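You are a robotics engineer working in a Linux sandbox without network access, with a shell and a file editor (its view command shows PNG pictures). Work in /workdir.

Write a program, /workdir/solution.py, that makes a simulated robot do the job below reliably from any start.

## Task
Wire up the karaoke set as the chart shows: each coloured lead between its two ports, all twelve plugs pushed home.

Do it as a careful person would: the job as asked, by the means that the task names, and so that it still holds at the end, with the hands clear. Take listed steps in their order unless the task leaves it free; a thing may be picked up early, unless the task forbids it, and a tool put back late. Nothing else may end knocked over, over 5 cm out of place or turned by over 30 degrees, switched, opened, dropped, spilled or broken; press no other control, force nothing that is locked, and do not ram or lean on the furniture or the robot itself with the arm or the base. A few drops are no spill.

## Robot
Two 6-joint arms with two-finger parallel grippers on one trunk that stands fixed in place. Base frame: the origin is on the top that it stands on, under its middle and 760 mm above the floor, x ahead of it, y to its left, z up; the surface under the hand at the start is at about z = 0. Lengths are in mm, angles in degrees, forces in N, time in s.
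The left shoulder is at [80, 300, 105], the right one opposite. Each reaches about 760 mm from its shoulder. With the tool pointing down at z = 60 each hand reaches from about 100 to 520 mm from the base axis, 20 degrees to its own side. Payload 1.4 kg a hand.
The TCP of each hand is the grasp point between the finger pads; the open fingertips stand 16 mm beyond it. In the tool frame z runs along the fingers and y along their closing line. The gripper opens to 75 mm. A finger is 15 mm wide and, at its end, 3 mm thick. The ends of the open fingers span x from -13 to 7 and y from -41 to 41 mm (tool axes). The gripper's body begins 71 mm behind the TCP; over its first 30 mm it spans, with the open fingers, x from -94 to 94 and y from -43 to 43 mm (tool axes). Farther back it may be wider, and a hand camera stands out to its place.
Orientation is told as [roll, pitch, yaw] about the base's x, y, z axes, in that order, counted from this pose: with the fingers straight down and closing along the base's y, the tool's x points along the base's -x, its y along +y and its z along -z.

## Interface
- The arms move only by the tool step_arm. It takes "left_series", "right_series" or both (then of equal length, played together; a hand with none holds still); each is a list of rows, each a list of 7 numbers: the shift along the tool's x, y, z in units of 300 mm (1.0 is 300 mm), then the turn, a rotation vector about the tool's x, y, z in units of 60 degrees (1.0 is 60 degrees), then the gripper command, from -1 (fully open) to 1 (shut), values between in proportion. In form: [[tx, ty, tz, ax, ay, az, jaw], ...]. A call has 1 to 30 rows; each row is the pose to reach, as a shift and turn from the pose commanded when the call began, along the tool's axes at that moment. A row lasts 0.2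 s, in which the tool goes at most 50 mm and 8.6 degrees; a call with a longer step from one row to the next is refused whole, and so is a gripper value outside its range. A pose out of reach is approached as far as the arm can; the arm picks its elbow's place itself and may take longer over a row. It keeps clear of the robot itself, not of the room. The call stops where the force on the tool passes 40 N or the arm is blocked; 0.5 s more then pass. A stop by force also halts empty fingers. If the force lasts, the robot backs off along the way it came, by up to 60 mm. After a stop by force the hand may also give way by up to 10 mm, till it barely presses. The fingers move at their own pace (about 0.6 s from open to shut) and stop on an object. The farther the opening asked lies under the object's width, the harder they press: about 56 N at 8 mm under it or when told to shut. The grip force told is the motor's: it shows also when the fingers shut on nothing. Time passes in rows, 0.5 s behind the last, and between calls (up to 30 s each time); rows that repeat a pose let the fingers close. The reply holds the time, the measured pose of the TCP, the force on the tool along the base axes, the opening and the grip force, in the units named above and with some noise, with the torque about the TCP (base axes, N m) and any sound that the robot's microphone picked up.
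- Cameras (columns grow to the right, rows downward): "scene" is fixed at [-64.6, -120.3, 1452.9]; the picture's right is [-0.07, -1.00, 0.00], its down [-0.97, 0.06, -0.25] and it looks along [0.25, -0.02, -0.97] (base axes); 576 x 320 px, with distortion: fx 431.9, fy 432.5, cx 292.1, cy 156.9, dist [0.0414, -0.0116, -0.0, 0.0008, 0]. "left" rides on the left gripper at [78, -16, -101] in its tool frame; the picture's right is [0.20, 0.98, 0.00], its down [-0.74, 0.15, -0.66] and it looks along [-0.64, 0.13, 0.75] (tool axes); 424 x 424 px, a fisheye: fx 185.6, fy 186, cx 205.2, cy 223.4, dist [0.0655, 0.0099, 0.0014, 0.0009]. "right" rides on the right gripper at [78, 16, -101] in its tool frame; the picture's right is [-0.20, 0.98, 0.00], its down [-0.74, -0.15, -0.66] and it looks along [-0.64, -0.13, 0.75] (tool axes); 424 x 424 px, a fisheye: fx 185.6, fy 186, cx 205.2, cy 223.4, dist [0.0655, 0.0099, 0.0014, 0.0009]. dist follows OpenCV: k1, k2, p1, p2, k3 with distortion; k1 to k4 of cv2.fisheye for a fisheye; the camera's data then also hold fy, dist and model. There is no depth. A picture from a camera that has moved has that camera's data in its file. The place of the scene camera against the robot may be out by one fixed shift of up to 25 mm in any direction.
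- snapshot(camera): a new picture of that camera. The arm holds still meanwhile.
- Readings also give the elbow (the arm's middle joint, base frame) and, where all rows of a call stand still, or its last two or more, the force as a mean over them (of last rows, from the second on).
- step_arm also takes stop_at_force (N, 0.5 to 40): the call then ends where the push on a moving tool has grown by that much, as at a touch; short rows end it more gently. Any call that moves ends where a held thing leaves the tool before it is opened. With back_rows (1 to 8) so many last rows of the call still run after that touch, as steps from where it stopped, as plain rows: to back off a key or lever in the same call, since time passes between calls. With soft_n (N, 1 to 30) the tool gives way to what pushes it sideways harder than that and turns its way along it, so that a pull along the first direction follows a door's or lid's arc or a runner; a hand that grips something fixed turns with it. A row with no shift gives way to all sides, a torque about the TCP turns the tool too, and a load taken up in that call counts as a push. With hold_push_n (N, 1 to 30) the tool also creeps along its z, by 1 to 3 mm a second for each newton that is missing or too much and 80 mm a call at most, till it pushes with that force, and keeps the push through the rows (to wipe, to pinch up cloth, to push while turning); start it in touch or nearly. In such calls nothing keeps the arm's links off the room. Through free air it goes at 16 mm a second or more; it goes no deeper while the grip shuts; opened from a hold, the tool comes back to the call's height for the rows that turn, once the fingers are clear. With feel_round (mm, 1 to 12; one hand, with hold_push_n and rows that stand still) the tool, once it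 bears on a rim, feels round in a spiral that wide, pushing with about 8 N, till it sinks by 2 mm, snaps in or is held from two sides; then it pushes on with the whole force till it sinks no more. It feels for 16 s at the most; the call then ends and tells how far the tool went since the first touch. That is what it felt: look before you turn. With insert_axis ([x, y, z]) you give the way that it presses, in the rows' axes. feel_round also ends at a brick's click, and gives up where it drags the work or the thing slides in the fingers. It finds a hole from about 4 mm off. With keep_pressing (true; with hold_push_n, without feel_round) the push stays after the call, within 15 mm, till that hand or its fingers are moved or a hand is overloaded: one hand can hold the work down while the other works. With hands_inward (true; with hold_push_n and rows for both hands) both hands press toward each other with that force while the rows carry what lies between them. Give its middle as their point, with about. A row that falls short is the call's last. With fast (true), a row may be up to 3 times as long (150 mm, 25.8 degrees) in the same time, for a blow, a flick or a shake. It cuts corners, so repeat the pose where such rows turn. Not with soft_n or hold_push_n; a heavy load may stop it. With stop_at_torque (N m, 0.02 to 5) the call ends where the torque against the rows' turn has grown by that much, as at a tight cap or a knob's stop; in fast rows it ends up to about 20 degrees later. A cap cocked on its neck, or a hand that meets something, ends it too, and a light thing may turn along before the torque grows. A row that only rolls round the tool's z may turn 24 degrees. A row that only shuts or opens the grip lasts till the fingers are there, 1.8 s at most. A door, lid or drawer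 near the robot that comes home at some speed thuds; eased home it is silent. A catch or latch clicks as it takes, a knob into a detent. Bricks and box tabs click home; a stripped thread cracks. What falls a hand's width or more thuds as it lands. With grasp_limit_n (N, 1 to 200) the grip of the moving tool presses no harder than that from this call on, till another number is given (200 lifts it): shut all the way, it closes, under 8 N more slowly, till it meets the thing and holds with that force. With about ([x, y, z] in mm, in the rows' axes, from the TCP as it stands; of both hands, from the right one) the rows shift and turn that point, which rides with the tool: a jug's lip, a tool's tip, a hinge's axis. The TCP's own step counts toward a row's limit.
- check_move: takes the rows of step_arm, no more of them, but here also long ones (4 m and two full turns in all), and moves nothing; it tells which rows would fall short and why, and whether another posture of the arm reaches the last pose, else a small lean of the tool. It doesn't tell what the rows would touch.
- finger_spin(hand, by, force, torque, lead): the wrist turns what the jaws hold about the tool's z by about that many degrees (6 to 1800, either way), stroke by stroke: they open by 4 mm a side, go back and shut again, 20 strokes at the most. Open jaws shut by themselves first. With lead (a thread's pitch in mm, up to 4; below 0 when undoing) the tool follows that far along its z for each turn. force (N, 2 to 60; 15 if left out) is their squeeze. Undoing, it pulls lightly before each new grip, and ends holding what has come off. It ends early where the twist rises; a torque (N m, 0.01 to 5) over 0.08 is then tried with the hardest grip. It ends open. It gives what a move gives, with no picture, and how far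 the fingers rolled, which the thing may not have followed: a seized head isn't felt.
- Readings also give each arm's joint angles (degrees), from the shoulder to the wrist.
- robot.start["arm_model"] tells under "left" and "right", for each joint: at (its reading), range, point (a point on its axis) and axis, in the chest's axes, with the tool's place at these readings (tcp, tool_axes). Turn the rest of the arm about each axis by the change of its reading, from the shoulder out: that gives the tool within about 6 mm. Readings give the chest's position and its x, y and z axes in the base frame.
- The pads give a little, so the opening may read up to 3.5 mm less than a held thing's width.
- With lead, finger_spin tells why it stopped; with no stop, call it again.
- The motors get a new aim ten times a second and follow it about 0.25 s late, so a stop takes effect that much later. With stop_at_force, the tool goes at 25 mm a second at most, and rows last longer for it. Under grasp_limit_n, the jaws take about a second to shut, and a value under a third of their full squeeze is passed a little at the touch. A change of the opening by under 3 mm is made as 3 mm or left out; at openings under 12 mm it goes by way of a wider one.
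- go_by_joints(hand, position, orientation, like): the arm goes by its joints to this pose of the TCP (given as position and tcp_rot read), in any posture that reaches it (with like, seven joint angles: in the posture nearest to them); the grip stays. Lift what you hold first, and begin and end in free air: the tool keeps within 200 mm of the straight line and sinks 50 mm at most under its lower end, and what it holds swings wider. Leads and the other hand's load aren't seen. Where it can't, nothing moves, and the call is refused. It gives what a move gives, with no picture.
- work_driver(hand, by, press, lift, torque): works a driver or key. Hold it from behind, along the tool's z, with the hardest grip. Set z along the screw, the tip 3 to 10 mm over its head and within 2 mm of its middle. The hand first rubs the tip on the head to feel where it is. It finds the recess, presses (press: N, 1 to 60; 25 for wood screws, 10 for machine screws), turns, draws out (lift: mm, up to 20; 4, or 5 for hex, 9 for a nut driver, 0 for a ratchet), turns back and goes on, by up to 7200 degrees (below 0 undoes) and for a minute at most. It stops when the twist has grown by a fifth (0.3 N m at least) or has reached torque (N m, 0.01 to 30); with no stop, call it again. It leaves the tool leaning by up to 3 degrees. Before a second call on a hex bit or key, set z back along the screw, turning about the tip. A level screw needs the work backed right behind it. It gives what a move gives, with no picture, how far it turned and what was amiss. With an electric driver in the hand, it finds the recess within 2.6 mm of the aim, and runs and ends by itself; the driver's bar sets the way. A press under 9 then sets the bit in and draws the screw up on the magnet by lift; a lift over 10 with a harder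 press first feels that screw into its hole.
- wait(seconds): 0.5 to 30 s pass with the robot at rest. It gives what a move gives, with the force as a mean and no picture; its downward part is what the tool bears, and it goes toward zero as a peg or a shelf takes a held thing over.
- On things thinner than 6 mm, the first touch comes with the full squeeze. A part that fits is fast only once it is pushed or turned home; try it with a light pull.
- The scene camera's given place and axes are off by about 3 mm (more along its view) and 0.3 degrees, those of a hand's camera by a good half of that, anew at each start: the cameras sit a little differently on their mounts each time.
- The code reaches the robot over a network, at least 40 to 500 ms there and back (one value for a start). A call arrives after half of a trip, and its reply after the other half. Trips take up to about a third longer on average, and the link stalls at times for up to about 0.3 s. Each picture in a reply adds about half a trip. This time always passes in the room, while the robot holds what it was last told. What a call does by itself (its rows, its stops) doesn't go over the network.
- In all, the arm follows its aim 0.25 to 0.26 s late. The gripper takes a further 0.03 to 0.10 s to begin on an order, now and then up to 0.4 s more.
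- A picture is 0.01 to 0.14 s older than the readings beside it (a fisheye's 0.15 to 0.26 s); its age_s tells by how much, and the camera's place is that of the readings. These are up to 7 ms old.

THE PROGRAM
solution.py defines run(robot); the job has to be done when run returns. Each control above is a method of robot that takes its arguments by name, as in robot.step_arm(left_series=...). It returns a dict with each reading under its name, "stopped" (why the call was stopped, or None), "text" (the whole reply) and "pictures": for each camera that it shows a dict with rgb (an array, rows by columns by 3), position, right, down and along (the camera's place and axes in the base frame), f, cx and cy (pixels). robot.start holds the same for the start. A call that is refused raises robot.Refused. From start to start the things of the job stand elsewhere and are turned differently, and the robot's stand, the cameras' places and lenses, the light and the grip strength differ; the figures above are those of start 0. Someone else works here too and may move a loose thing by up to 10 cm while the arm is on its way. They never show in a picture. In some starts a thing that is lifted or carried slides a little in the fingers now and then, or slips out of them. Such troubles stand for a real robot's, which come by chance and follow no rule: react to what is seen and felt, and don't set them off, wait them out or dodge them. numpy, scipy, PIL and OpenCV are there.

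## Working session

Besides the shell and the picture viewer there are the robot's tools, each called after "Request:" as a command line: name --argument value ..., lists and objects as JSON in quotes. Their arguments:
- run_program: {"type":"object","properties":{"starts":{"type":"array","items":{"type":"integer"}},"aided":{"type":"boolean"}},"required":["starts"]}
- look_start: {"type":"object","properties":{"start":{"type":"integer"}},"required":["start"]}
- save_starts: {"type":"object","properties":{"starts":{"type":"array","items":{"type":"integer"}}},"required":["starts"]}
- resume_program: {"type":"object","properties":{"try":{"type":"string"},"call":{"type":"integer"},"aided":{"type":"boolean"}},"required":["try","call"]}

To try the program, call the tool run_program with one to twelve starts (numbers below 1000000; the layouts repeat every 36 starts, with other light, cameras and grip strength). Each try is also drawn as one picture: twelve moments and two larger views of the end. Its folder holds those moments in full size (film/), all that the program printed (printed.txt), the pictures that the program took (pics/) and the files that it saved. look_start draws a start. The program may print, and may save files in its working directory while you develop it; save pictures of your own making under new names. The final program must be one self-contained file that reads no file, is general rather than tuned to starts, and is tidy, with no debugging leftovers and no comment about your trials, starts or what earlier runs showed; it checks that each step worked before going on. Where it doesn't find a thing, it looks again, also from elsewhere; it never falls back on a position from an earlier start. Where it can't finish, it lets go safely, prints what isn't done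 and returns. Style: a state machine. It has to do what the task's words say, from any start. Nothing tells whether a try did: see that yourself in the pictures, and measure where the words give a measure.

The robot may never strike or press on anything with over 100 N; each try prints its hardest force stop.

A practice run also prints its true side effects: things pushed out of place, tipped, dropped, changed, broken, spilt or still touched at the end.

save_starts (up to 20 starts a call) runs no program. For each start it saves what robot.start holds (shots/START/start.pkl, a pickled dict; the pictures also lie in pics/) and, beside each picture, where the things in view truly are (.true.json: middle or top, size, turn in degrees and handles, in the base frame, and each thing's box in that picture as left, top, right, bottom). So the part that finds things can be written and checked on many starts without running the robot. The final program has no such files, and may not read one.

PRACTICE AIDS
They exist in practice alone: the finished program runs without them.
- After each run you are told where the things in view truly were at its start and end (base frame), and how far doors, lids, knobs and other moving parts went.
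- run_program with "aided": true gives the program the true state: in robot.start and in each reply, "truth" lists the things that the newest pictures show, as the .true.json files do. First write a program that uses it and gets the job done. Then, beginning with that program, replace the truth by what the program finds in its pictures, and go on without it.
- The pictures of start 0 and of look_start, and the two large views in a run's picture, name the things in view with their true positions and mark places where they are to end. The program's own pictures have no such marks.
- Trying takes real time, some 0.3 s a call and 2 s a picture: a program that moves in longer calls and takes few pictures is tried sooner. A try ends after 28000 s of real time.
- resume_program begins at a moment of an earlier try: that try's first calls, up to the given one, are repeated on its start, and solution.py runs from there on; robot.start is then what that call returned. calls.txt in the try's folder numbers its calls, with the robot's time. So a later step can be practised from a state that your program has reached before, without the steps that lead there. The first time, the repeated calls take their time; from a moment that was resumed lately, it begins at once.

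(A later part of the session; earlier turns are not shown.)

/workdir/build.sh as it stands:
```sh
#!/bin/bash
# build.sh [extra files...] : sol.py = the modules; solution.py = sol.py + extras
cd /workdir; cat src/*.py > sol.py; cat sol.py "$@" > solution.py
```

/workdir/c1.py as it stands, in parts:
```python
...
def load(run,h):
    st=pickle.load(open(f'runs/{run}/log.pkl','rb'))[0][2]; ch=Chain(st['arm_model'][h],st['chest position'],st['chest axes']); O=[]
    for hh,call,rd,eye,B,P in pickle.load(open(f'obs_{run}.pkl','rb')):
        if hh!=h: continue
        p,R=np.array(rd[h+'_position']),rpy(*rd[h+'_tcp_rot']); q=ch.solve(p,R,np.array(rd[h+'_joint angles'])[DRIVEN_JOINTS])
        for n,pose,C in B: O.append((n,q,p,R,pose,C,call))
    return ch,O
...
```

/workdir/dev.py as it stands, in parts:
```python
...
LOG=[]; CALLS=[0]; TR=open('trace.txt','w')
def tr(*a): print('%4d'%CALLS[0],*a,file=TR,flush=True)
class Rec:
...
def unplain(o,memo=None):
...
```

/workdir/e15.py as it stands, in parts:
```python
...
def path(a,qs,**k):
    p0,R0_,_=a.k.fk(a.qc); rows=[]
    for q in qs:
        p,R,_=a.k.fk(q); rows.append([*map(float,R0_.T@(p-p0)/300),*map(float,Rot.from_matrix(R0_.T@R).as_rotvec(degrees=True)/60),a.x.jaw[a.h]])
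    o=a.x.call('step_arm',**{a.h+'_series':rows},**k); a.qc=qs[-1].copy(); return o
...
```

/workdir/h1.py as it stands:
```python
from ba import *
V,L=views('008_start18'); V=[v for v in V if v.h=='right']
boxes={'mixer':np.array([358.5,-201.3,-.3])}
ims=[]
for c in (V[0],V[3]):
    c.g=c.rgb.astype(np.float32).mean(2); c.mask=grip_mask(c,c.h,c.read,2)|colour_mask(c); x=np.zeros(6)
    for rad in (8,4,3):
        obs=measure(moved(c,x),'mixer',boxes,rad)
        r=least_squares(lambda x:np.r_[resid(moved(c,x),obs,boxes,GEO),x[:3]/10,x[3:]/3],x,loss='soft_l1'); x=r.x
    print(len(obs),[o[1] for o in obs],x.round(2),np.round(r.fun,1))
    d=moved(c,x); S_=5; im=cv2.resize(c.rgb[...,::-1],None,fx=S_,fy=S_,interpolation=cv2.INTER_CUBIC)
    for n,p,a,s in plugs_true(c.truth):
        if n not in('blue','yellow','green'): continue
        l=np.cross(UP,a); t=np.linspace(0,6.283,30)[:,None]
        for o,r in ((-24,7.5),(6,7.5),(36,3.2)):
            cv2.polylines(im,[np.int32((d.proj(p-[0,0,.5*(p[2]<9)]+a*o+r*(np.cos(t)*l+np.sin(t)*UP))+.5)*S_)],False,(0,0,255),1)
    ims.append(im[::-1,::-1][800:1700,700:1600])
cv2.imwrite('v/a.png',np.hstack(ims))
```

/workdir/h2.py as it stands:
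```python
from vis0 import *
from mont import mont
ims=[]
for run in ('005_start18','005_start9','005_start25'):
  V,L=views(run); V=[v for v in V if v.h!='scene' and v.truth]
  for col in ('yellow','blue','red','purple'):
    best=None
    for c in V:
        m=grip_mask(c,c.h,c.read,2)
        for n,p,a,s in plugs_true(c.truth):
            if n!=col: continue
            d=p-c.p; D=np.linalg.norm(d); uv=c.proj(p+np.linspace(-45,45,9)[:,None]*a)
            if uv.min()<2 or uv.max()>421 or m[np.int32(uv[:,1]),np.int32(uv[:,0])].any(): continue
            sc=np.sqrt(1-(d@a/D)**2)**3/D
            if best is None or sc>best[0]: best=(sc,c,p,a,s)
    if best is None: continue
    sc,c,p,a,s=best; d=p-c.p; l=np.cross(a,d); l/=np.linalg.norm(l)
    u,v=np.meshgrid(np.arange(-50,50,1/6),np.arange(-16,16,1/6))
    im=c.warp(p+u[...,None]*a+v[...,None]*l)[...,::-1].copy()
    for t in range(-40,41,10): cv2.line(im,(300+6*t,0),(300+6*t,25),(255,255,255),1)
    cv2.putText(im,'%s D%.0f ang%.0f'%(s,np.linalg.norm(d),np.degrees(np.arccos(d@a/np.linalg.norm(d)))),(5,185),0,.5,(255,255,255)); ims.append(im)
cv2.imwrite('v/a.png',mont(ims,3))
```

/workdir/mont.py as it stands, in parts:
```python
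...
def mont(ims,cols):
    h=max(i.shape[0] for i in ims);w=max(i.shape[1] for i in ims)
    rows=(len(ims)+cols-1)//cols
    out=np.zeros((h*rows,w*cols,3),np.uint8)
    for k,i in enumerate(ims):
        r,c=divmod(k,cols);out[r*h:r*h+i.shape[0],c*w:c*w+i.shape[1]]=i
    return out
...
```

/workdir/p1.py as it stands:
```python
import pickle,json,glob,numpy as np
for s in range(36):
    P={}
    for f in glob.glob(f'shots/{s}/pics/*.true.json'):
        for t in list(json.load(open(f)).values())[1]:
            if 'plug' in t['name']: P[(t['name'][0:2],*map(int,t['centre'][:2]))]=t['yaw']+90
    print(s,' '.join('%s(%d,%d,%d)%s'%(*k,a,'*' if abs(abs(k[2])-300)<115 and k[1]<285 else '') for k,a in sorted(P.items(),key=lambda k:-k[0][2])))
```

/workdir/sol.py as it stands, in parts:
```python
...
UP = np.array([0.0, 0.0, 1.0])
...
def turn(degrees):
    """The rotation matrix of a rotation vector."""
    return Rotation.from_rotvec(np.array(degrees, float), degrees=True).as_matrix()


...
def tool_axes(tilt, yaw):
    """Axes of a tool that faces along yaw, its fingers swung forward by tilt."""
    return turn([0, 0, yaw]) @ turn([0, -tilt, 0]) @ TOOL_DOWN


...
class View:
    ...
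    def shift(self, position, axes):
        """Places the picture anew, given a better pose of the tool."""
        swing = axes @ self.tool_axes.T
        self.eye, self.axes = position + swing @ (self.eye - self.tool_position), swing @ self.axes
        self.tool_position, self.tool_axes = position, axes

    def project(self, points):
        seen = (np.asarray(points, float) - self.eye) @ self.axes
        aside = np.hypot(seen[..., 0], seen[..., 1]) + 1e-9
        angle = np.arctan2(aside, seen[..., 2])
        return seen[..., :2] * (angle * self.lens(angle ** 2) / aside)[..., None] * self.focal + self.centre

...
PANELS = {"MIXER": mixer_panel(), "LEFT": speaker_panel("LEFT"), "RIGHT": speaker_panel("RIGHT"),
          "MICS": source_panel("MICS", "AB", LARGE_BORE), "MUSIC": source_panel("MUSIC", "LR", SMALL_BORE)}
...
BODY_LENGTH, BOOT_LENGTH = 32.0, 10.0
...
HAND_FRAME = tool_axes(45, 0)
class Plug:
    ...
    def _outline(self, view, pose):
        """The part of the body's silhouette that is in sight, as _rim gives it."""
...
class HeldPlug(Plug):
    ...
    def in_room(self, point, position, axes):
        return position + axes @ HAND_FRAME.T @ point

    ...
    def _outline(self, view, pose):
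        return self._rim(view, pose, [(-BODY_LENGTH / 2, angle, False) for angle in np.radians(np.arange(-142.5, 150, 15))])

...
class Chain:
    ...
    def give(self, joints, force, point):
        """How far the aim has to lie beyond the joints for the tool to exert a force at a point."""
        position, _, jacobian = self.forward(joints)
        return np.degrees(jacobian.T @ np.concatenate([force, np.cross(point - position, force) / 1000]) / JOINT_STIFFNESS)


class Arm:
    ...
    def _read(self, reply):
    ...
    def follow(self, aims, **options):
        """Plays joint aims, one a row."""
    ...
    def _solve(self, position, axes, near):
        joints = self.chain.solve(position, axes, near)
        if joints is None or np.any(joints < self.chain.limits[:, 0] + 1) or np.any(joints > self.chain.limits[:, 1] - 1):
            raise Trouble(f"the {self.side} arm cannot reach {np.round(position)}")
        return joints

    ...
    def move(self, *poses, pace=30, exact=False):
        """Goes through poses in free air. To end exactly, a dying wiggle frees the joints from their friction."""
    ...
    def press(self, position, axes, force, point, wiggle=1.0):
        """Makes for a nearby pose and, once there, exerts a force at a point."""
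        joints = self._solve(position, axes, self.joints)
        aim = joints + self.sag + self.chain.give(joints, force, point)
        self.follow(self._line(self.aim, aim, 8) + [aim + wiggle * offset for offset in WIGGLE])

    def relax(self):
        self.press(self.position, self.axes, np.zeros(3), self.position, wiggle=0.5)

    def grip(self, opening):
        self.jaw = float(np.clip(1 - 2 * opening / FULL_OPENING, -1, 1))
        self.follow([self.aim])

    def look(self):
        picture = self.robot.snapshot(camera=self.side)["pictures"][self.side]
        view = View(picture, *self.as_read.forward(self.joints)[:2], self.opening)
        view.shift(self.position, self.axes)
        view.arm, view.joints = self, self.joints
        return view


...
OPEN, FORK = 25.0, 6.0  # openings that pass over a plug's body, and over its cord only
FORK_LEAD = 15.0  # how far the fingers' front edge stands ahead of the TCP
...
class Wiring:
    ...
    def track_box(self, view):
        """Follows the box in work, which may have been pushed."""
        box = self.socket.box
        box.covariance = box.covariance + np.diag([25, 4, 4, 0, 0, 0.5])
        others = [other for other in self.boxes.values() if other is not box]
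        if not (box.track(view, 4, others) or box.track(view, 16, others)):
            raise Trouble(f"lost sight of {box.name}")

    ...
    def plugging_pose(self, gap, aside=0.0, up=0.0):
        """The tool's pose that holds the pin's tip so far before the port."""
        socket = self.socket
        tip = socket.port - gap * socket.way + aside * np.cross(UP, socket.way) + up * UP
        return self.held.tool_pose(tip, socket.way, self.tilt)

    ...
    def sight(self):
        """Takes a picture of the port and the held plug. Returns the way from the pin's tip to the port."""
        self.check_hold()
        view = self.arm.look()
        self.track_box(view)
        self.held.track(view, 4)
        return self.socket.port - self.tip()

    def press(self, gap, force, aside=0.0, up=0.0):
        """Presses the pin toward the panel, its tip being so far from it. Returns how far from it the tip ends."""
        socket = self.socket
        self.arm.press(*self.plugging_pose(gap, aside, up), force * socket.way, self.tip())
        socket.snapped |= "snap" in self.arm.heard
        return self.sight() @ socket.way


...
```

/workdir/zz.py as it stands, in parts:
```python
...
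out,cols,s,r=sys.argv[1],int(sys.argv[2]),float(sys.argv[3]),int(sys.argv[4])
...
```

```bash
cd /workdir && cat > q1.py <<'E'
import pickle,sys,numpy as np
np.set_printoptions(precision=1,suppress=True,linewidth=200)
L=pickle.load(open('runs/032_start0/log.pkl','rb'))
for i,(n,k,o) in enumerate(L):
    if k.get('fast') and i<1120:
        p=L[i-1][2]
        print(i,'from',np.array(p['right_position']),'to',np.array(o['right_position']),'F',o['right_wrist_force'],'dt %.1f'%(o['clock']-p['clock']),'row',np.array(k['right_series'][0][:3])*300,o.get('heard'),(o['stopped'] or '')[55:80])
print(L[405][2]['text'])
E
python3 q1.py; sed -n '403,407p' runs/032_start0/calls.txt | cut -c1-200; ls -la --time-style=full-iso runs/ | tail -32 | awk '{print $7,$9}' | cut -c1-8,19- | tr '\n' ' '
```

```text
261 from [ 351.7 -406.1   30.2] to [ 372.6 -403.9   31.7] F [3.7, -1.5, 1.2] dt 1.8 row [-49.9   3.1  49.7] None 
277 from [ 348.6 -412.8   30.5] to [ 383.4 -409.7   33.2] F [3.5, -1.8, 0.5] dt 1.9 row [-68.    4.   67.4] None 
357 from [ 362.6 -531.1   28.7] to [ 385.1 -531.8   25.6] F [2.6, -0.6, -0.4] dt 1.8 row [-50.6   2.6  49.6] None 
381 from [ 357.  -532.8   27.5] to [ 380.8 -531.5   21. ] F [-2.9, 2.2, 1.9] dt 1.3 row [-68.6   3.   67.4] None ssed its limit at 64 N (t
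405 from [ 358.5 -534.4   26. ] to [ 382.5 -533.6   20.5] F [-0.7, -1.3, 3.0] dt 1.2 row [-77.5   3.2  72.4] None ssed its limit at 151 N (
421 from [ 359.5 -533.9   27.6] to [ 390.2 -532.6   24.6] F [2.2, -1.4, 0.2] dt 1.8 row [-78.5   3.9  71.3] None 
445 from [ 350.2 -536.9   26.2] to [ 382.8 -540.2   28.1] F [1.1, 0.2, 0.9] dt 2.3 row [-93.7   4.8  84.8] snap 
469 from [ 352.7 -537.2   25.4] to [ 399.1 -540.6   24.5] F [-1.0, 0.0, 5.1] dt 1.3 row [-93.5   4.7  84.9] None ssed its limit at 60 N (t
493 from [ 354.8 -533.8   24. ] to [ 399.3 -532.2   25. ] F [2.4, -0.9, -0.6] dt 1.8 row [-101.8    5.1   90.8] None 
517 from [ 397.8 -554.8   24.3] to [ 440.2 -551.7   23.7] F [3.3, -1.3, 0.1] dt 1.8 row [-101.     4.4   91.5] None 
671 from [263.7 -76.9  32.6] to [294.2 -76.6  35.1] F [8.4, 3.2, -4.6] dt 1.9 row [-49.5   2.   50.2] None 
695 from [257.2 -76.8  35. ] to [287.1 -77.4  33.9] F [2.8, 2.2, 0.5] dt 1.8 row [-66.9   2.4  68.5] None 
719 from [260.4 -76.9  32. ] to [301.8 -75.5  28.6] F [9.1, 1.7, -5.8] dt 1.8 row [-73.9   2.8  75.3] None 
743 from [262.3 -72.8  34.6] to [302.1 -73.2  24. ] F [0.3, 0.7, 0.4] dt 1.4 row [-74.1   2.6  75.8] None ssed its limit at 59 N (t
767 from [264.2 -66.8  35.5] to [307.4 -69.3  30.5] F [1.8, 2.6, -1.0] dt 1.3 row [-88.   -0.3  90.2] None ssed its limit at 111 N (
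791 from [278.4 -60.4  34.9] to [326.  -60.7  36. ] F [3.6, 1.8, 1.2] dt 1.8 row [-87.9  -1.   91.2] None 
815 from [305.8 -46.7  34.7] to [351.5 -50.7  43.5] F [3.0, 3.1, 0.2] dt 1.9 row [-95.   -0.9  98.4] None 
839 from [335.7 -34.4  31.2] to [380.4 -43.3  38.1] F [3.6, 1.7, -1.1] dt 2.4 row [-95.9  -1.3  98.3] None 
1043 from [374.6 -27.9  32.9] to [392.4 -40.6  29.3] F [0.1, -1.2, 0.8] dt 1.9 row [-50.4  -0.6  50.7] None 
1059 from [370.  -22.2  32.3] to [394.9 -40.8  33.4] F [-0.4, -2.6, -0.3] dt 1.9 row [-68.5  -1.   68.6] None 
1075 from [372.1 -25.7  31.9] to [398.2 -41.9  31.6] F [0.5, -2.1, 0.7] dt 1.9 row [-75.6  -1.3  76.1] None 
1091 from [373.4 -26.   33.4] to [397.2 -42.   30.7] F [-0.5, 0.6, 1.0] dt 1.8 row [-75.6  -1.   75.9] None 
1107 from [368.1 -22.2  34.8] to [403.1 -45.7  35.9] F [-1.2, -5.8, -1.3] dt 2.1 row [-89.9  -1.5  90.5] None 
clock: 844.1
left_position: [289.8, 300.5, 202.9]
left_tcp_rot: [2.9, -45.3, -3.6]
left_wrist_force: [0.6, 0.3, 1.2]
left_moment: [-0.02, 0.03, 0.0]
left_width: 25.3
left_finger_force: 0.0
left_joint angles: [1.0, -38.7, 0.0, 121.1, 52.3, 91.1, -1.8]
left_elbow: [-84.8, 303.0, 311.0]
right_position: [382.5, -533.6, 20.5]
right_tcp_rot: [-0.9, -41.2, -6.4]
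right_wrist_force: [-0.7, -1.3, 3.0]
right_moment: [0.08, 0.1, 0.01]
right_width: 5.7
right_finger_force: 0.6
right_joint angles: [-42.0, 11.5, 0.0, 123.1, 9.5, 68.2, -28.2]
right_elbow: [114.1, -349.1, 363.8]
right joints allow a turn about the tool's z of: [150.0, -90.0]
chest position: [0.0, -0.0, 104.9]
chest axes: [[1.0, 0.0001, 0.0], [-0.0001, 1.0, 0.0], [0.0, 0.0, 1.0]]
stops so far: 2, the hardest at 151 N
stopped in row 3 (right hand): the force on the tool passed its limit at 151 N (the readings are from after the stop); the commanded pose is now the measured one
403 841.4 s check_move
404 842.9 s step_arm
405 844.1 s step_arm
406 845.4 s step_arm
407 847.1 s step_arm
06:11:14 012_start18 06:15:42 013_start18 06:19:38 014_start18 06:23:01 015_start18 06:57:17 016_start18 07:00:02 017_start18 07:06:01 018_start18 07:08:55 019_start18 07:19:51 020_start18 07:25:55 021_start18 07:35:59 022_start18 07:40:45 023_start18 07:46:20 024_start18 07:49:47 025_start18 07:55:49 026_start18 08:01:20 027_start18 08:04:20 028_start18 08:52:39 029_start1 08:52:42 029_start3 08:52:39 029_start7 09:26:58 030_start1 09:28:08 030_start10 09:28:34 030_start16 09:26:58 030_start22 09:27:16 030_start26 09:27:39 030_start27 09:28:02 030_start29 09:27:22 030_start3 09:28:26 030_start30 09:27:45 030_start7 09:24:33 031_start18 11:11:04 032_start0 
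```

```bash
cd /workdir && cat mont.py | head -30; ls runs/032_start0/pics | sed -n '100,130p' | tr '\n' ' '; cat dv.py | head -50
```

```text
import cv2,numpy as np,sys
def mont(ims,cols):
    h=max(i.shape[0] for i in ims);w=max(i.shape[1] for i in ims)
    rows=(len(ims)+cols-1)//cols
    out=np.zeros((h*rows,w*cols,3),np.uint8)
    for k,i in enumerate(ims):
        r,c=divmod(k,cols);out[r*h:r*h+i.shape[0],c*w:c*w+i.shape[1]]=i
    return out
if __name__=='__main__':
    for g in range(3):
        ims=[]
        for s in range(g*12,g*12+12):
            im=cv2.imread(f'shots/{s}/pics/000_scene.png')
            cv2.putText(im,str(s),(5,20),0,0.7,(0,255,255),2)
            ims.append(im)
        cv2.imwrite(f'v/m{g}.png',mont(ims,3))
1041_right.png 1045_right.json 1045_right.png 1047_right.json 1047_right.png 1051_right.json 1051_right.png 1054_right.json 1054_right.png 1057_right.json 1057_right.png 1059_right.json 1059_right.png 1061_right.json 1061_right.png 1063_right.json 1063_right.png 1065_right.json 1065_right.png 1067_right.json 1067_right.png 1069_right.json 1069_right.png 106_left.json 106_left.png 1071_right.json 1071_right.png 1073_right.json 1073_right.png 1076_right.json 1076_right.png import pickle, numpy as np, cv2, time
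from sol import *
from xlib import rpy
np.set_printoptions(precision=2,suppress=True,linewidth=200)
def loadviews(run,first=None):
    L=pickle.load(open(f'runs/{run}/log.pkl','rb')); out=[]; last=None
    for k,(n,a,o) in enumerate(L):
        if 'left_position' in o: last=o
        for h,p in o.get('pictures',{}).items():
            if h=='scene': continue
            v=View(p,np.array(last[h+'_position']),rpy(*last[h+'_tcp_rot']),last[h+'_width'])
            v.h=h; v.call=k; v.read=last; v.truth=o.get('truth'); v.raw=p['rgb']; out.append(v)
    return out
def canvas(v,S=3): return cv2.resize(np.uint8(255*np.clip(v.rgb[...,::-1]/230,0,1)**.8),None,fx=S,fy=S,interpolation=cv2.INTER_CUBIC)
def poly(im,uv,S,col=(0,0,255),closed=False): cv2.polylines(im,[np.int32(((np.asarray(uv)+.5)*S-.5)*16)],closed,col,1,cv2.LINE_AA,4)
def drawbox(im,v,b,S,col=(0,0,255)):
    p=b.panel; t=np.linspace(0,1,12)[:,None]; c=np.array([(-p.half_width,p.foot),(p.half_width,p.foot),(p.half_width,p.top),(-p.half_width,p.top)])
    poly(im,v.project(b.place(np.vstack([c[i]*(1-t)+c[(i+1)%4]*t for i in range(4)]))),S,col)
    t=np.linspace(0,6.283,24)
    for a in p.ports.values(): poly(im,v.project(b.place(np.c_[a+9*np.cos(t),9*np.sin(t)])),S,col)
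B18={'LEFT':(438.4,182.8,-.6),'MICS':(423.4,28.6,0),'MIXER':(358.5,-201.3,-.3),'MUSIC':(455.1,-426,-.5),'RIGHT':(461.3,-582.1,-10.1)}
def box18(n): x,y,a=B18[n]; return Box(n,[x,y,30,0,0,a])
def plugs_true(T):
    return [(t['name'].split()[0],np.array(t['centre']),heading(t['yaw']+90)*np.sin(np.radians(t['tilt']))-UP*np.cos(np.radians(t['tilt'])),t['size']) for t in T or [] if 'plug' in t['name']]
```

```bash
cd /workdir && cat > q2.py <<'E'
import pickle,sys,numpy as np,collections
L=pickle.load(open('runs/032_start0/log.pkl','rb'))
print(collections.Counter((n,tuple(o.get('pictures',{}))) for n,k,o in L))
T=collections.Counter(); last=0
for n,k,o in L:
    if 'clock' in o: T[n]+=o['clock']-last; last=o['clock']
print(T)
for i in range(318,330): print(i,L[i][0],L[i][2].get('clock'),len(L[i][1].get('right_series',[])),list(L[i][2].get('pictures',{})))
print(L[320][2]['text'])
E
python3 q2.py; ls runs/032_start0/pics | grep -E "^(31[0-9]|32[0-9])_.*png" | tr '\n' ' '; ls -la --time-style=full-iso runs/032_start0/pics | grep png | awk '{print $7,$9}' | sort | cut -c1-11,19- | sed -n '150,175p'
```

```text
Counter({('step_arm', ()): 1013, ('snapshot', ('right',)): 467, ('check_move', ()): 442, ('snapshot', ('left',)): 53, ('start', ('scene', 'right', 'left')): 1})
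Counter({'step_arm': 3457.7, 'start': 0.0})
318 snapshot None 0 ['right']
319 step_arm 693.0 18 []
320 snapshot None 0 ['right']
321 step_arm 697.8 17 []
322 snapshot None 0 ['right']
323 step_arm 702.7 17 []
324 snapshot None 0 ['right']
325 step_arm 707.6 17 []
326 snapshot None 0 ['right']
327 step_arm 712.5 17 []
328 snapshot None 0 ['right']
329 step_arm 717.2 16 []
taken
311_right.png 314_right.png 316_right.png 328_right.png 00:00:00.00 143_left.png
00:00:00.00 1441_right.png
00:00:00.00 1443_right.png
00:00:00.00 1445_right.png
00:00:00.00 1447_right.png
00:00:00.00 1449_right.png
00:00:00.00 1451_right.png
00:00:00.00 1453_right.png
00:00:00.00 1455_right.png
00:00:00.00 1457_right.png
00:00:00.00 1459_right.png
00:00:00.00 145_left.png
00:00:00.00 1461_right.png
00:00:00.00 1463_right.png
00:00:00.00 1470_right.png
00:00:00.00 1473_right.png
00:00:00.00 1483_right.png
00:00:00.00 1485_right.png
00:00:00.00 1497_right.png
00:00:00.00 149_left.png
00:00:00.00 1501_right.png
00:00:00.00 1503_right.png
00:00:00.00 1507_right.png
00:00:00.00 1510_right.png
00:00:00.00 1513_right.png
00:00:00.00 1515_right.png
```

```bash
cd /workdir && python3 -c "
import json
T=json.load(open('shots/0/pics/000_scene.true.json'))
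T=T if isinstance(T,list) else T.get('things',T)
for t in T: print(json.dumps(t)[:260])
" | cut -c1-230 | head -50; cat xd2.py | head -5; ls *.py | tr '\n' ' '
```

```text
{"name": "blue lead", "centre": [135.0, 97.0, 3.0], "corners": [[117.0, 307.0, 2.0], [149.0, -116.0, 2.0], [219.0, -118.0, 7.0], [190.0, 321.0, 7.0]], "top_z": 7.0, "box": [159, 186, 292, 227]}
{"name": "blue plug", "centre": [253.0, -116.0, 8.0], "size": [15.0, 15.0, 72.0], "yaw": -86.0, "tilt": 90, "foot_top_z": [0.0, 15.0], "box": [286, 165, 291, 186]}
{"name": "blue plug", "centre": [224.0, 323.0, 8.0], "size": [15.0, 15.0, 72.0], "yaw": -86.0, "tilt": 90, "foot_top_z": [0.0, 15.0], "box": [157, 182, 162, 203]}
{"name": "yellow lead", "centre": [179.0, 93.0, 3.0], "corners": [[171.0, 261.0, 2.0], [190.0, -79.0, 2.0], [241.0, -83.0, 7.0], [225.0, 272.0, 7.0]], "top_z": 7.0, "box": [174, 180, 281, 209]}
{"name": "yellow plug", "centre": [275.0, -81.0, 8.0], "size": [15.0, 15.0, 72.0], "yaw": -88.0, "tilt": 90, "foot_top_z": [0.0, 15.0], "box": [276, 160, 281, 181]}
{"name": "yellow plug", "centre": [259.0, 274.0, 8.0], "size": [15.0, 15.0, 72.0], "yaw": -88.0, "tilt": 90, "foot_top_z": [0.0, 15.0], "box": [172, 171, 177, 191]}
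{"name": "green lead", "centre": [217.0, 103.0, 3.0], "corners": [[224.0, 230.0, 3.0], [218.0, -25.0, 3.0], [254.0, -33.0, 7.0], [260.0, 237.0, 7.0]], "top_z": 8.0, "box": [184, 177, 265, 195]}
{"name": "green plug", "centre": [288.0, -34.0, 8.0], "size": [15.0, 15.0, 72.0], "yaw": -91.0, "tilt": 90, "foot_top_z": [0.0, 15.0], "box": [262, 157, 266, 177]}
{"name": "green plug", "centre": [294.0, 236.0, 8.0], "size": [15.0, 15.0, 72.0], "yaw": -91.0, "tilt": 90, "foot_top_z": [0.0, 15.0], "box": [183, 160, 187, 181]}
{"name": "purple lead", "centre": [182.0, -400.0, 4.0], "corners": [[171.0, -527.0, 5.0], [207.0, -538.0, 7.0], [239.0, -274.0, 6.0], [198.0, -278.0, 4.0]], "top_z": 8.0, "box": [334, 177, 414, 196]}
{"name": "purple plug", "centre": [265.0, -278.0, 6.0], "size": [12.0, 12.0, 56.0], "yaw": -100.0, "tilt": 90, "foot_top_z": [-1.0, 13.0], "box": [333, 161, 337, 177]}
{"name": "purple plug", "centre": [232.0, -541.0, 7.0], "size": [12.0, 12.0, 56.0], "yaw": -97.0, "tilt": 88, "foot_top_z": [-1.0, 14.0], "box": [411, 166, 414, 182]}
{"name": "red lead", "centre": [201.0, -403.0, 2.0], "corners": [[201.0, -233.0, 2.0], [205.0, -574.0, 2.0], [256.0, -580.0, 6.0], [256.0, -225.0, 6.0]], "top_z": 6.0, "box": [319, 167, 424, 191]}
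{"name": "red plug", "centre": [282.0, -225.0, 6.0], "size": [12.0, 12.0, 56.0], "yaw": -90.0, "tilt": 90, "foot_top_z": [0.0, 12.0], "box": [317, 158, 322, 173]}
{"name": "red plug", "centre": [282.0, -580.0, 6.0], "size": [12.0, 12.0, 56.0], "yaw": -90.0, "tilt": 90, "foot_top_z": [0.0, 12.0], "box": [419, 151, 424, 167]}
{"name": "orange lead", "centre": [152.0, -416.0, 3.0], "corners": [[116.0, -207.0, 2.0], [179.0, -625.0, 2.0], [253.0, -624.0, 7.0], [189.0, -189.0, 7.0]], "top_z": 7.0, "box": [310, 167, 441, 216]}
def tplug(r,arm,name,near=None):
    v=arm.look(); c=[t for t in r.truth if t['name']==name+' plug']
    t=min(c,key=lambda t:np.linalg.norm(np.array(t['centre'])-(arm.position if near is None else near)))
    return v,np.array(t['centre']),heading(t['yaw']+90)*np.sin(np.radians(t['tilt']))-UP*np.cos(np.radians(t['tilt'])),t['size'][2]
def xpick(r,arm,name,at,yaw,tilt,D=33):
ba.py c1.py c2.py c3.py c4.py c5.py cam.py col.py data.py dev.py devlog.py dv.py e1.py e10.py e11.py e12.py e13.py e14.py e15.py e16.py e17.py e18.py e19.py e2.py e20.py e21.py e22.py e23.py e24.py e3.py e4.py e5.py e6.py e7.py e8.py e9.py fg.py fg2.py fitfont.py gm.py gp.py h1.py h2.py h3.py k2.py k3.py kin.py m18.py mm.py mont.py ortho.py ov.py p1.py q1.py q2.py r1.py sharp.py sol.py solution.py st.py t1.py t10.py t2.py t3.py t4.py t5.py t6.py t7.py t8.py t9.py tex.py up.py vis0.py xarm.py xd2.py xdo.py xlib.py zz.py 
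```

```bash
cd /workdir && mkdir -p old && mv ba.py c?.py e[0-9]*.py fg*.py gm.py gp.py h1.py h2.py k?.py p1.py r1.py q?.py zz.py old/ && cp runs/032_start0/states.pkl st032.pkl && cat > xh.py <<'E'

def restore(robot,path,call):
    r=Rec(robot); job=object.__new__(Wiring); call,d,name=[x for x in pickle.load(open(path,'rb')) if x[0]==call][0]
    vars(job).update(unplain(d)); job.robot=r; CALLS[0]=call
    for a in job.arms: a.robot=r
    return job
def truth(job,look=True):
    if look: job.arm.look()
    T=LOG[-1][2].get('truth') or []; s=job.socket
    near=lambda ts:min(ts,key=lambda t:np.linalg.norm(np.array(t['centre'])-s.port)) if ts else None
    p=near([t for t in T if t['name']==s.colour+' plug']); b=near([t for t in T if 'plug' not in t['name'] and 'lead' not in t['name'] and 'size' in t])
    return 'plug %s %s/%s box %s %s %s'%(p and p['centre'],p and p['yaw'],p and p['tilt'],b and b['name'],b and b['centre'],b and b['yaw'])
def run(robot):
    t=time.time()
    try: experiment(robot)
    except Exception: tr(traceback.format_exc())
    tr('real time %.0f'%(time.time()-t)); pickle.dump(LOG,open('log.pkl','wb'))
E
cat > x1.py <<'E'

def experiment(robot):
    j=restore(robot,'/workdir/st032.pkl',320); arm,s=j.arm,j.socket
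    gap=-10
    for f in (5,8,10,10): gap=j.press(gap-2,f); tr(truth(j,False))
    for name,vec,amp in (('roll',s.way,8),('yaw',UP,2.5),('pitch',np.cross(UP,s.way),2.5),('roll',s.way,12)):
        pos,ax=j.plugging_pose(gap-2); tip=j.held.in_room(j.held.tip,pos,ax)-10*s.way
        aims=[]
        for k in [.5,1,.5,0,-.5,-1,-.5,0]*2+[0,0]:
            R=turn(vec*amp*k); q=arm._solve(tip+R@(pos-tip),R@ax,arm.joints); aims.append(q+arm.sag+arm.chain.give(q,10*s.way,tip))
        arm.follow(aims); tr(name); gap=j.sight()@s.way; tr(truth(j,False))
    arm.relax(); arm.grip(OPEN); j.held=None
    s.gap=max(gap+30,0)
    def pose(beyond):
        back = s.gap + BODY_LENGTH + FORK_LEAD - beyond
        return s.port - back * s.way - 3 * UP, tool_axes(46, s.box.yaw)
    arm.move(pose(-14),exact=True); j.track_box(arm.look()); arm.move(pose(-14),exact=True); arm.grip(FORK)
    def where():
        j.track_box(arm.look()); e=s.port-arm.position
        tr('  gap %.1f side %.1f up %.1f'%(e@s.way-47,e@np.cross(UP,s.way),e[2]),'f',arm.force,'box',s.box.pose[[0,1,2,5]],truth(j,False)); return e@s.way-47
    where(); arm.move(pose(-2),exact=True); g=where()
    for f in (3,6,9,11,13,15,17):
        s.gap=g; p,a=pose(1); arm.press(p,a,f*s.way,p+15*s.way,wiggle=0.7); tr('fork',f); g=where()
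        if 'snap' in arm.heard: break
E
./build.sh dev.py xh.py x1.py && python3 -c "import solution" && rm -f trace.txt
```

```text
(no output)
```

Request:
resume_program --try "032_start0" --call 320 --aided true

```text
start 0: the program ran to its end; ended at 752 s after 23 calls; force stops 0; side effects: kk orange lead is still touched; picture: runs/033_start0/film.png
truly, at the start (base frame, mm): blue lead middle [135.0, 97.0, 3.0]; blue plug middle [253.0, -116.0, 8.0], turned -86.0 degrees; blue plug middle [224.0, 323.0, 8.0], turned -86.0 degrees; yellow lead middle [179.0, 93.0, 3.0]; yellow plug middle [275.0, -81.0, 8.0], turned -88.0 degrees; yellow plug middle [259.0, 274.0, 8.0], turned -88.0 degrees; green lead middle [217.0, 103.0, 3.0]; green plug middle [288.0, -34.0, 8.0], turned -91.0 degrees; green plug middle [294.0, 236.0, 8.0], turned -91.0 degrees; purple lead middle [182.0, -400.0, 4.0]; purple plug middle [265.0, -278.0, 6.0], turned -100.0 degrees; purple plug middle [232.0, -541.0, 7.0], turned -97.0 degrees; red lead middle [201.0, -403.0, 2.0]; red plug middle [282.0, -225.0, 6.0], turned -90.0 degrees; red plug middle [282.0, -580.0, 6.0], turned -90.0 degrees; orange lead middle [152.0, -416.0, 3.0]
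truly, at the end (base frame, mm): blue lead middle [135.0, 97.0, 3.0]; blue plug middle [253.0, -116.0, 8.0], turned -86.0 degrees; blue plug middle [224.0, 323.0, 8.0], turned -86.0 degrees; yellow lead middle [179.0, 93.0, 3.0]; yellow plug middle [275.0, -81.0, 8.0], turned -88.0 degrees; yellow plug middle [259.0, 274.0, 8.0], turned -88.0 degrees; green lead middle [216.0, 103.0, 3.0]; green plug middle [288.0, -34.0, 8.0], turned -92.0 degrees; green plug middle [293.0, 234.0, 8.0], turned -92.0 degrees; purple lead middle [270.0, -293.0, 9.0]; purple plug middle [263.0, -224.0, 6.0], turned -118.0 degrees; purple plug middle [429.0, -344.0, 30.0], turned -82.0 degrees; red lead middle [253.0, -323.0, 8.0]; red plug middle [283.0, -220.0, 6.0], turned -113.0 degrees; red plug middle [437.0, -403.0, 30.0], turned -84.0 degrees; orange lead middle [208.0, -378.0, 6.0]
```

```bash
cd /workdir; d=$(ls -d runs/* | tail -1); echo $d; sed -e 's/held \[.*\] 0\.[0-9]* f/f/' -e 's/  */ /g' $d/trace.txt | cut -c1-220
```

```text
runs/033_start0
 322 gap -11.6 side -0.2 up -0.2 F [5] box [ 458.9 -531.1 28.8 -3.6] f [-3.8 -0.6 0.2]
 322 plug None None/None box None None None
 324 gap -14.0 side -0.3 up -0.1 F [8] box [ 459.6 -530.5 29.1 -3.6] f [-6.4 0.1 -1.4]
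 324 plug None None/None box None None None
 326 gap -17.9 side -0.3 up -0.5 F [10] box [ 460. -530.4 29.3 -3.3] f [-8.1 1.2 0.3]
 326 plug None None/None box None None None
 328 gap -18.4 side -0.6 up -0.4 F [10] box [ 460. -530.4 29.5 -3.2] f [-8.7 0.8 1.1]
 328 plug None None/None box None None None
 329 roll
 330 gap -20.4 side -0.7 up -0.3 F box [ 459.9 -530.8 29.5 -3.1] f [-11.5 5.1 -1.5]
 330 plug None None/None box None None None
 331 yaw
 332 gap -20.9 side -0.3 up -0.3 F box [ 460.2 -531. 29. -2.9] f [-10. 3.2 -0.4]
 332 plug None None/None box None None None
 333 pitch
 334 gap -22.0 side 0.2 up -0.8 F box [ 459.9 -530.7 29.3 -2.9] f [-13.7 3.7 -1.7]
 334 plug None None/None box None None None
 335 roll
 336 gap -24.3 side 0.0 up -0.5 F box [ 460.2 -531.8 29.6 -2.7] held [ -1. -10.3 -1.9 -0.2] 1.00 f [-10.2 4.6 -2.8]
 336 plug None None/None box None None None
 343 Traceback (most recent call last):
 File "solution.py", line 1707, in run
 try: experiment(robot)
 ~~~~~~~~~~^^^^^^^
 File "solution.py", line 1730, in experiment
 where(); arm.move(pose(-2),exact=True); g=where()
 ~~~~~^^
 File "solution.py", line 1728, in where
 j.track_box(arm.look()); e=s.port-arm.position
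 ~~~~~~~~~~~^^^^^^^^^^^^
 File "solution.py", line 1455, in track_box
 raise Trouble(f"lost sight of {box.name}")
<run_path>.Trouble: lost sight of RIGHT

 343 real time 124
```

```bash
cd /workdir && cat > x1.py <<'E'

def twist(j,gap,vec,amp,force,pattern,lead=2):
    arm,s=j.arm,j.socket
    pos,ax=j.plugging_pose(gap-lead); tip=j.held.in_room(j.held.tip,pos,ax)-10*s.way
    aims=[]
    for k in pattern:
        R=turn(vec*amp*k); q=arm._solve(tip+R@(pos-tip),R@ax,arm.joints); aims.append(q+arm.sag+arm.chain.give(q,force*s.way,tip))
    arm.follow(aims); return j.sight()@s.way
def experiment(robot):
    j=restore(robot,'/workdir/st032.pkl',320); arm,s=j.arm,j.socket
    gap=-10
    for f in (6,10,10): gap=j.press(gap-2,f)
    P=[.5,1,.5,0,-.5,-1,-.5,0]*2+[0,0]
    for amp in (0,0,12,12,12,12,12,12,12):
        tr('roll',amp); gap=twist(j,gap,s.way,amp,10,P)
        if 'snap' in arm.heard: break
    print([k for k in LOG[-1][2]],[k for k in LOG[-2][2]])
E
./build.sh dev.py xh.py x1.py && python3 -c "import solution" && rm -f trace.txt
```

```text
(no output)
```

Request:
resume_program --try "032_start0" --call 320 --aided true

```text
start 0: the program ran to its end; ended at 745 s after 20 calls; force stops 0; side effects: kk orange lead b is still touched; picture: runs/034_start0/film.png
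truly, at the start (base frame, mm): blue lead middle [135.0, 97.0, 3.0]; blue plug middle [253.0, -116.0, 8.0], turned -86.0 degrees; blue plug middle [224.0, 323.0, 8.0], turned -86.0 degrees; yellow lead middle [179.0, 93.0, 3.0]; yellow plug middle [275.0, -81.0, 8.0], turned -88.0 degrees; yellow plug middle [259.0, 274.0, 8.0], turned -88.0 degrees; green lead middle [217.0, 103.0, 3.0]; green plug middle [288.0, -34.0, 8.0], turned -91.0 degrees; green plug middle [294.0, 236.0, 8.0], turned -91.0 degrees; purple lead middle [182.0, -400.0, 4.0]; purple plug middle [265.0, -278.0, 6.0], turned -100.0 degrees; purple plug middle [232.0, -541.0, 7.0], turned -97.0 degrees; red lead middle [201.0, -403.0, 2.0]; red plug middle [282.0, -225.0, 6.0], turned -90.0 degrees; red plug middle [282.0, -580.0, 6.0], turned -90.0 degrees; orange lead middle [152.0, -416.0, 3.0]
truly, at the end (base frame, mm): blue lead middle [135.0, 97.0, 3.0]; blue plug middle [253.0, -116.0, 8.0], turned -86.0 degrees; blue plug middle [224.0, 323.0, 8.0], turned -86.0 degrees; yellow lead middle [179.0, 93.0, 3.0]; yellow plug middle [275.0, -81.0, 8.0], turned -88.0 degrees; yellow plug middle [259.0, 274.0, 8.0], turned -88.0 degrees; green lead middle [216.0, 103.0, 3.0]; green plug middle [288.0, -34.0, 8.0], turned -92.0 degrees; green plug middle [293.0, 234.0, 8.0], turned -92.0 degrees; purple lead middle [270.0, -293.0, 9.0]; purple plug middle [263.0, -224.0, 6.0], turned -118.0 degrees; purple plug middle [429.0, -344.0, 30.0], turned -82.0 degrees; red lead middle [253.0, -323.0, 8.0]; red plug middle [283.0, -220.0, 6.0], turned -113.0 degrees; red plug middle [437.0, -403.0, 30.0], turned -84.0 degrees; orange lead middle [212.0, -378.0, 6.0]
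['stopped', 'text', 'taken', 'truth', 'pictures'] ['stopped', 'text', 'clock', 'left_position', 'left_tcp_rot', 'left_wrist_force', 'left_mean force', 'left_moment', 'left_width', 'left_finger_force', 'left_joint angles', 'left_elbow', 'right_position', 'right_tcp_rot', 'right_wrist_force', 'right_mean force', 'right_moment', 'right_width', 'right_finger_force', 'right_joint angles', 'right_elbow', "right joints allow a turn about the tool's z of", 'chest position', 'chest axes', 'heard', 'truth', 'pictures']
```

```bash
cd /workdir; cat > tt.sh <<'E'
#!/bin/bash
d=${1:-$(ls -d runs/* | tail -1)}; sed -e 's/ (the readings.*//' -e 's/the \([a-z]*\) plug for/\1/' -e 's/  */ /g' -e 's/\[ /[/g' -e 's/ \]/]/g' $d/trace.txt | cut -c1-200
E
chmod +x tt.sh; ./tt.sh
```

```text
 322 gap -11.9 side 0.0 up -0.2 F [6] box [459.1 -531. 28.9 -3.6] held [-0.7 -10.4 -1.9 -0.2] 0.80 f [-5.4 1.2 -2.1]
 324 gap -16.9 side -0.4 up -0.4 F [10] box [459.7 -530.3 29.7 -3.2] held [-0.5 -10.7 -1.9 -0.2] 0.75 f [-7.5 1.3 -1.8]
 326 gap -18.0 side -0.4 up -0.4 F [10] box [460.2 -530.6 29.4 -3.2] held [-0.8 -10.3 -1.9 -0.2] 0.90 f [-7.9 0.9 1.4]
 326 roll 0
 328 gap -18.0 side -0.6 up -0.4 F box [460.3 -530.5 29.2 -3.1] held [-0.7 -10.4 -1.9 -0.2] 0.80 f [-10.8 2. 0.8]
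 328 roll 0
 330 gap -18.2 side -0.5 up -0.3 F box [460.1 -530.5 29.3 -3.1] held [-0.8 -10.4 -1.9 -0.2] 0.75 f [-10.3 1.8 0.7]
 330 roll 12
 332 gap -21.3 side -0.4 up -0.5 F box [459.9 -531.3 29.3 -2.8] held [-0.8 -10.4 -1.9 -0.2] 0.50 f [-9.9 4.4 -2.5]
 332 roll 12
 334 gap -23.5 side -0.7 up -0.6 F box [460.1 -531.4 29.1 -2.7] held [-0.8 -10.4 -1.9 -0.2] 0.60 f [-11.6 5.3 -2.]
 334 roll 12
 336 gap -26.0 side -0.3 up -0.5 F box [460.3 -531.4 29. -2.8] held [-0.9 -10.5 -1.9 -0.2] 0.75 f [-10.7 4.6 -2.2]
 336 roll 12
 338 gap -28.4 side -0.3 up -0.7 F box [460.6 -531.8 28.8 -2.8] held [-0.9 -10.5 -1.9 -0.2] 0.65 f [-11.5 4.4 -0.5]
 338 roll 12
 339 ! None snap []
 340 gap -30.7 side -0.5 up -0.4 F box [460.4 -531.8 29.1 -2.7] held [-0.8 -10.4 -1.9 -0.2] 0.85 f [-11.7 5. -1.4]
 340 real time 123
```

```bash
cd /workdir && python3 - <<'E'
import pickle
L=pickle.load(open('runs/034_start0/log.pkl','rb'))
print(str(L[-1][2]['truth'])[:600]); print(str(L[-2][2]['truth'])[:300])
E
cat > rv.py <<'E'
import pickle,json,glob,os,numpy as np,cv2
from sol import *
from mont import mont
np.set_printoptions(precision=1,suppress=True,linewidth=200)
def unplain(o,memo=None):
    memo={} if memo is None else memo
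    if isinstance(o,dict) and '__cls' in o:
        if id(o) not in memo:
            memo[id(o)]=x=object.__new__(globals()[o['__cls']]); vars(x).update({k:unplain(v,memo) for k,v in o.items() if k!='__cls'})
            if isinstance(x,Box): x.panel=PANELS[x.name]
        return memo[id(o)]
    if isinstance(o,dict): return {k:unplain(v,memo) for k,v in o.items()}
    if isinstance(o,list): return [unplain(v,memo) for v in o]
    return o
class Run:
    def __init__(s,name):
        s.d=glob.glob(f'runs/{name}*')[0]; s.L=pickle.load(open(s.d+'/log.pkl','rb')); s.S=pickle.load(open(s.d+'/states.pkl','rb'))
        s.snaps=[i for i,x in enumerate(s.L) if x[0]=='snapshot']
        s.files=sorted((int(os.path.basename(f).split('_')[0]),f) for f in glob.glob(s.d+'/pics/*.png') if not os.path.basename(f).startswith('000'))
        assert len(s.files)==len(s.snaps),(len(s.files),len(s.snaps))
    def state(s,call,after=False):
        c,d,n=[x for x in s.S if x[0]>=call][0] if after else [x for x in s.S if x[0]<=call][-1]
        j=object.__new__(Wiring); vars(j).update(unplain(d)); return j
    def view(s,call,job=None):
        k=max(i for i,c in enumerate(s.snaps) if c<=call); call=s.snaps[k]; job=job or s.state(max(call,[x[0] for x in s.S if x[2]=='choose'][0]))
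        side=s.L[call][1]['camera']; p=dict(s.L[call][2]['pictures'][side]); p['rgb']=cv2.imread(s.files[k][1])[...,::-1]
        arm=[a for a in job.arms if a.side==side][0]; arm._read([o for n,_,o in s.L[:call] if 'left_position' in o][-1])
        class R:
            def snapshot(_,camera): return {'pictures':{camera:p}}
        arm.robot=R(); v=arm.look(); v.call=call; return v
def canvas(v,S=3): return cv2.resize(np.uint8(255*np.clip(v.rgb[...,::-1]/230,0,1)**.8),None,fx=S,fy=S,interpolation=cv2.INTER_CUBIC)
def poly(im,uv,S,col=(0,0,255),closed=False): cv2.polylines(im,[np.int32(((np.asarray(uv)+.5)*S-.5)*16)],closed,col,1,cv2.LINE_AA,4)
def dots(im,uv,S,col=(0,0,255)):
    for p in np.asarray(uv): cv2.circle(im,tuple(np.int32(((p+.5)*S-.5)*16)),20,col,-1,cv2.LINE_AA,4)
def crop(im,v,pt,S,h):
    c=np.int32(v.project(pt)*S); im=cv2.copyMakeBorder(im,h,h,h,h,0); c=np.clip(c,0,im.shape[0]-2*h-1); o=im[c[1]:c[1]+2*h,c[0]:c[0]+2*h][::-1,::-1].copy()
    cv2.putText(o,str(v.call),(4,16),0,.55,(0,255,255),1); return o
E
./build.sh dev.py; cat > q.py <<'E'
from rv import *
R=Run('032'); ims=[]
calls=[c for c,d,n in R.S if n=='recover' and d['held']]+[c for c,d,n in R.S if n=='carry']
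for c in calls[:15]:
    j=R.state(c); v=R.view(c,j); h=j.held; v.shift(np.zeros(3),HAND_FRAME); S=6; im=canvas(v,S)
    a,o,t=h._outline(v,h.pose); dots(im,v.project(h.middle+a[:,None]*h.axis+o),S,(255,255,255)); ims.append(crop(im,v,h.middle-16*h.axis,S,150))
    print(c,j.arm.side,h.colour,h.pose,getattr(h,'fit',None),j.arm.opening)
cv2.imwrite('v/a.png',mont(ims,5))
E
python3 q.py
```

```text
[{'name': 'blue lead', 'centre': [135.0, 97.0, 3.0], 'corners': [[117.0, 307.0, 2.0], [149.0, -116.0, 2.0], [219.0, -118.0, 7.0], [190.0, 321.0, 7.0]], 'top_z': 7.0}, {'name': 'blue plug', 'centre': [253.0, -116.0, 8.0], 'size': [15.0, 15.0, 72.0], 'yaw': -86.0, 'tilt': 90, 'foot_top_z': [0.0, 15.0]}, {'name': 'blue plug', 'centre': [224.0, 323.0, 8.0], 'size': [15.0, 15.0, 72.0], 'yaw': -86.0, 'tilt': 90, 'foot_top_z': [0.0, 15.0]}, {'name': 'yellow lead', 'centre': [179.0, 93.0, 3.0], 'corners': [[171.0, 261.0, 2.0], [190.0, -79.0, 2.0], [241.0, -83.0, 7.0], [225.0, 272.0, 7.0]], 'top_z': 7.
[{'name': 'blue lead', 'centre': [135.0, 97.0, 3.0], 'corners': [[117.0, 307.0, 2.0], [149.0, -116.0, 2.0], [219.0, -118.0, 7.0], [190.0, 321.0, 7.0]], 'top_z': 7.0}, {'name': 'blue plug', 'centre': [253.0, -116.0, 8.0], 'size': [15.0, 15.0, 72.0], 'yaw': -86.0, 'tilt': 90, 'foot_top_z': [0.0, 15.0]
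119 left green [14.8  0.  -9.9 -1.4  0. ] 0.65 13.2
1176 left yellow [ 14.8   0.  -10.1  -1.7   0. ] 0.65 13.2
1214 left blue [10.8  0.  -9.  59.9  0. ] None 25.3
1629 left blue [16.1  0.  -9.5 -1.6  0. ] 0.65 13.2
1648 left yellow [15.9  0.  -9.8 -1.5  0. ] 0.6 13.2
1718 left blue [ 15.    0.3 -10.   -1.6  -0. ] 0.7 13.2
1737 left yellow [14.4  0.  -9.6 -1.5  0. ] 0.65 13.2
140 right purple [ 16.4  -1.2 -11.1  -1.5   0. ] 0.85 10.6
198 right red [ 16.6  -0.8 -11.4  -1.5   0. ] 0.7 10.1
296 right orange [17.2 -0.8 -9.9 -1.3  0. ] 0.7 13.2
544 right red [ 14.4  -0.5 -11.   -1.5   0. ] 0.75 10.3
604 right yellow [14.8 -0.4 -9.4 -1.2  0. ] 0.75 13.2
986 right green [ 16.5  -0.4 -10.   -1.4   0. ] 0.8 13.2
1326 right purple [15.1 -0.7 -6.4 -1.6  0. ] 0.75 10.3
1435 right orange [15.1 -0.6 -9.6 -1.5  0. ] 0.8 13.2
```

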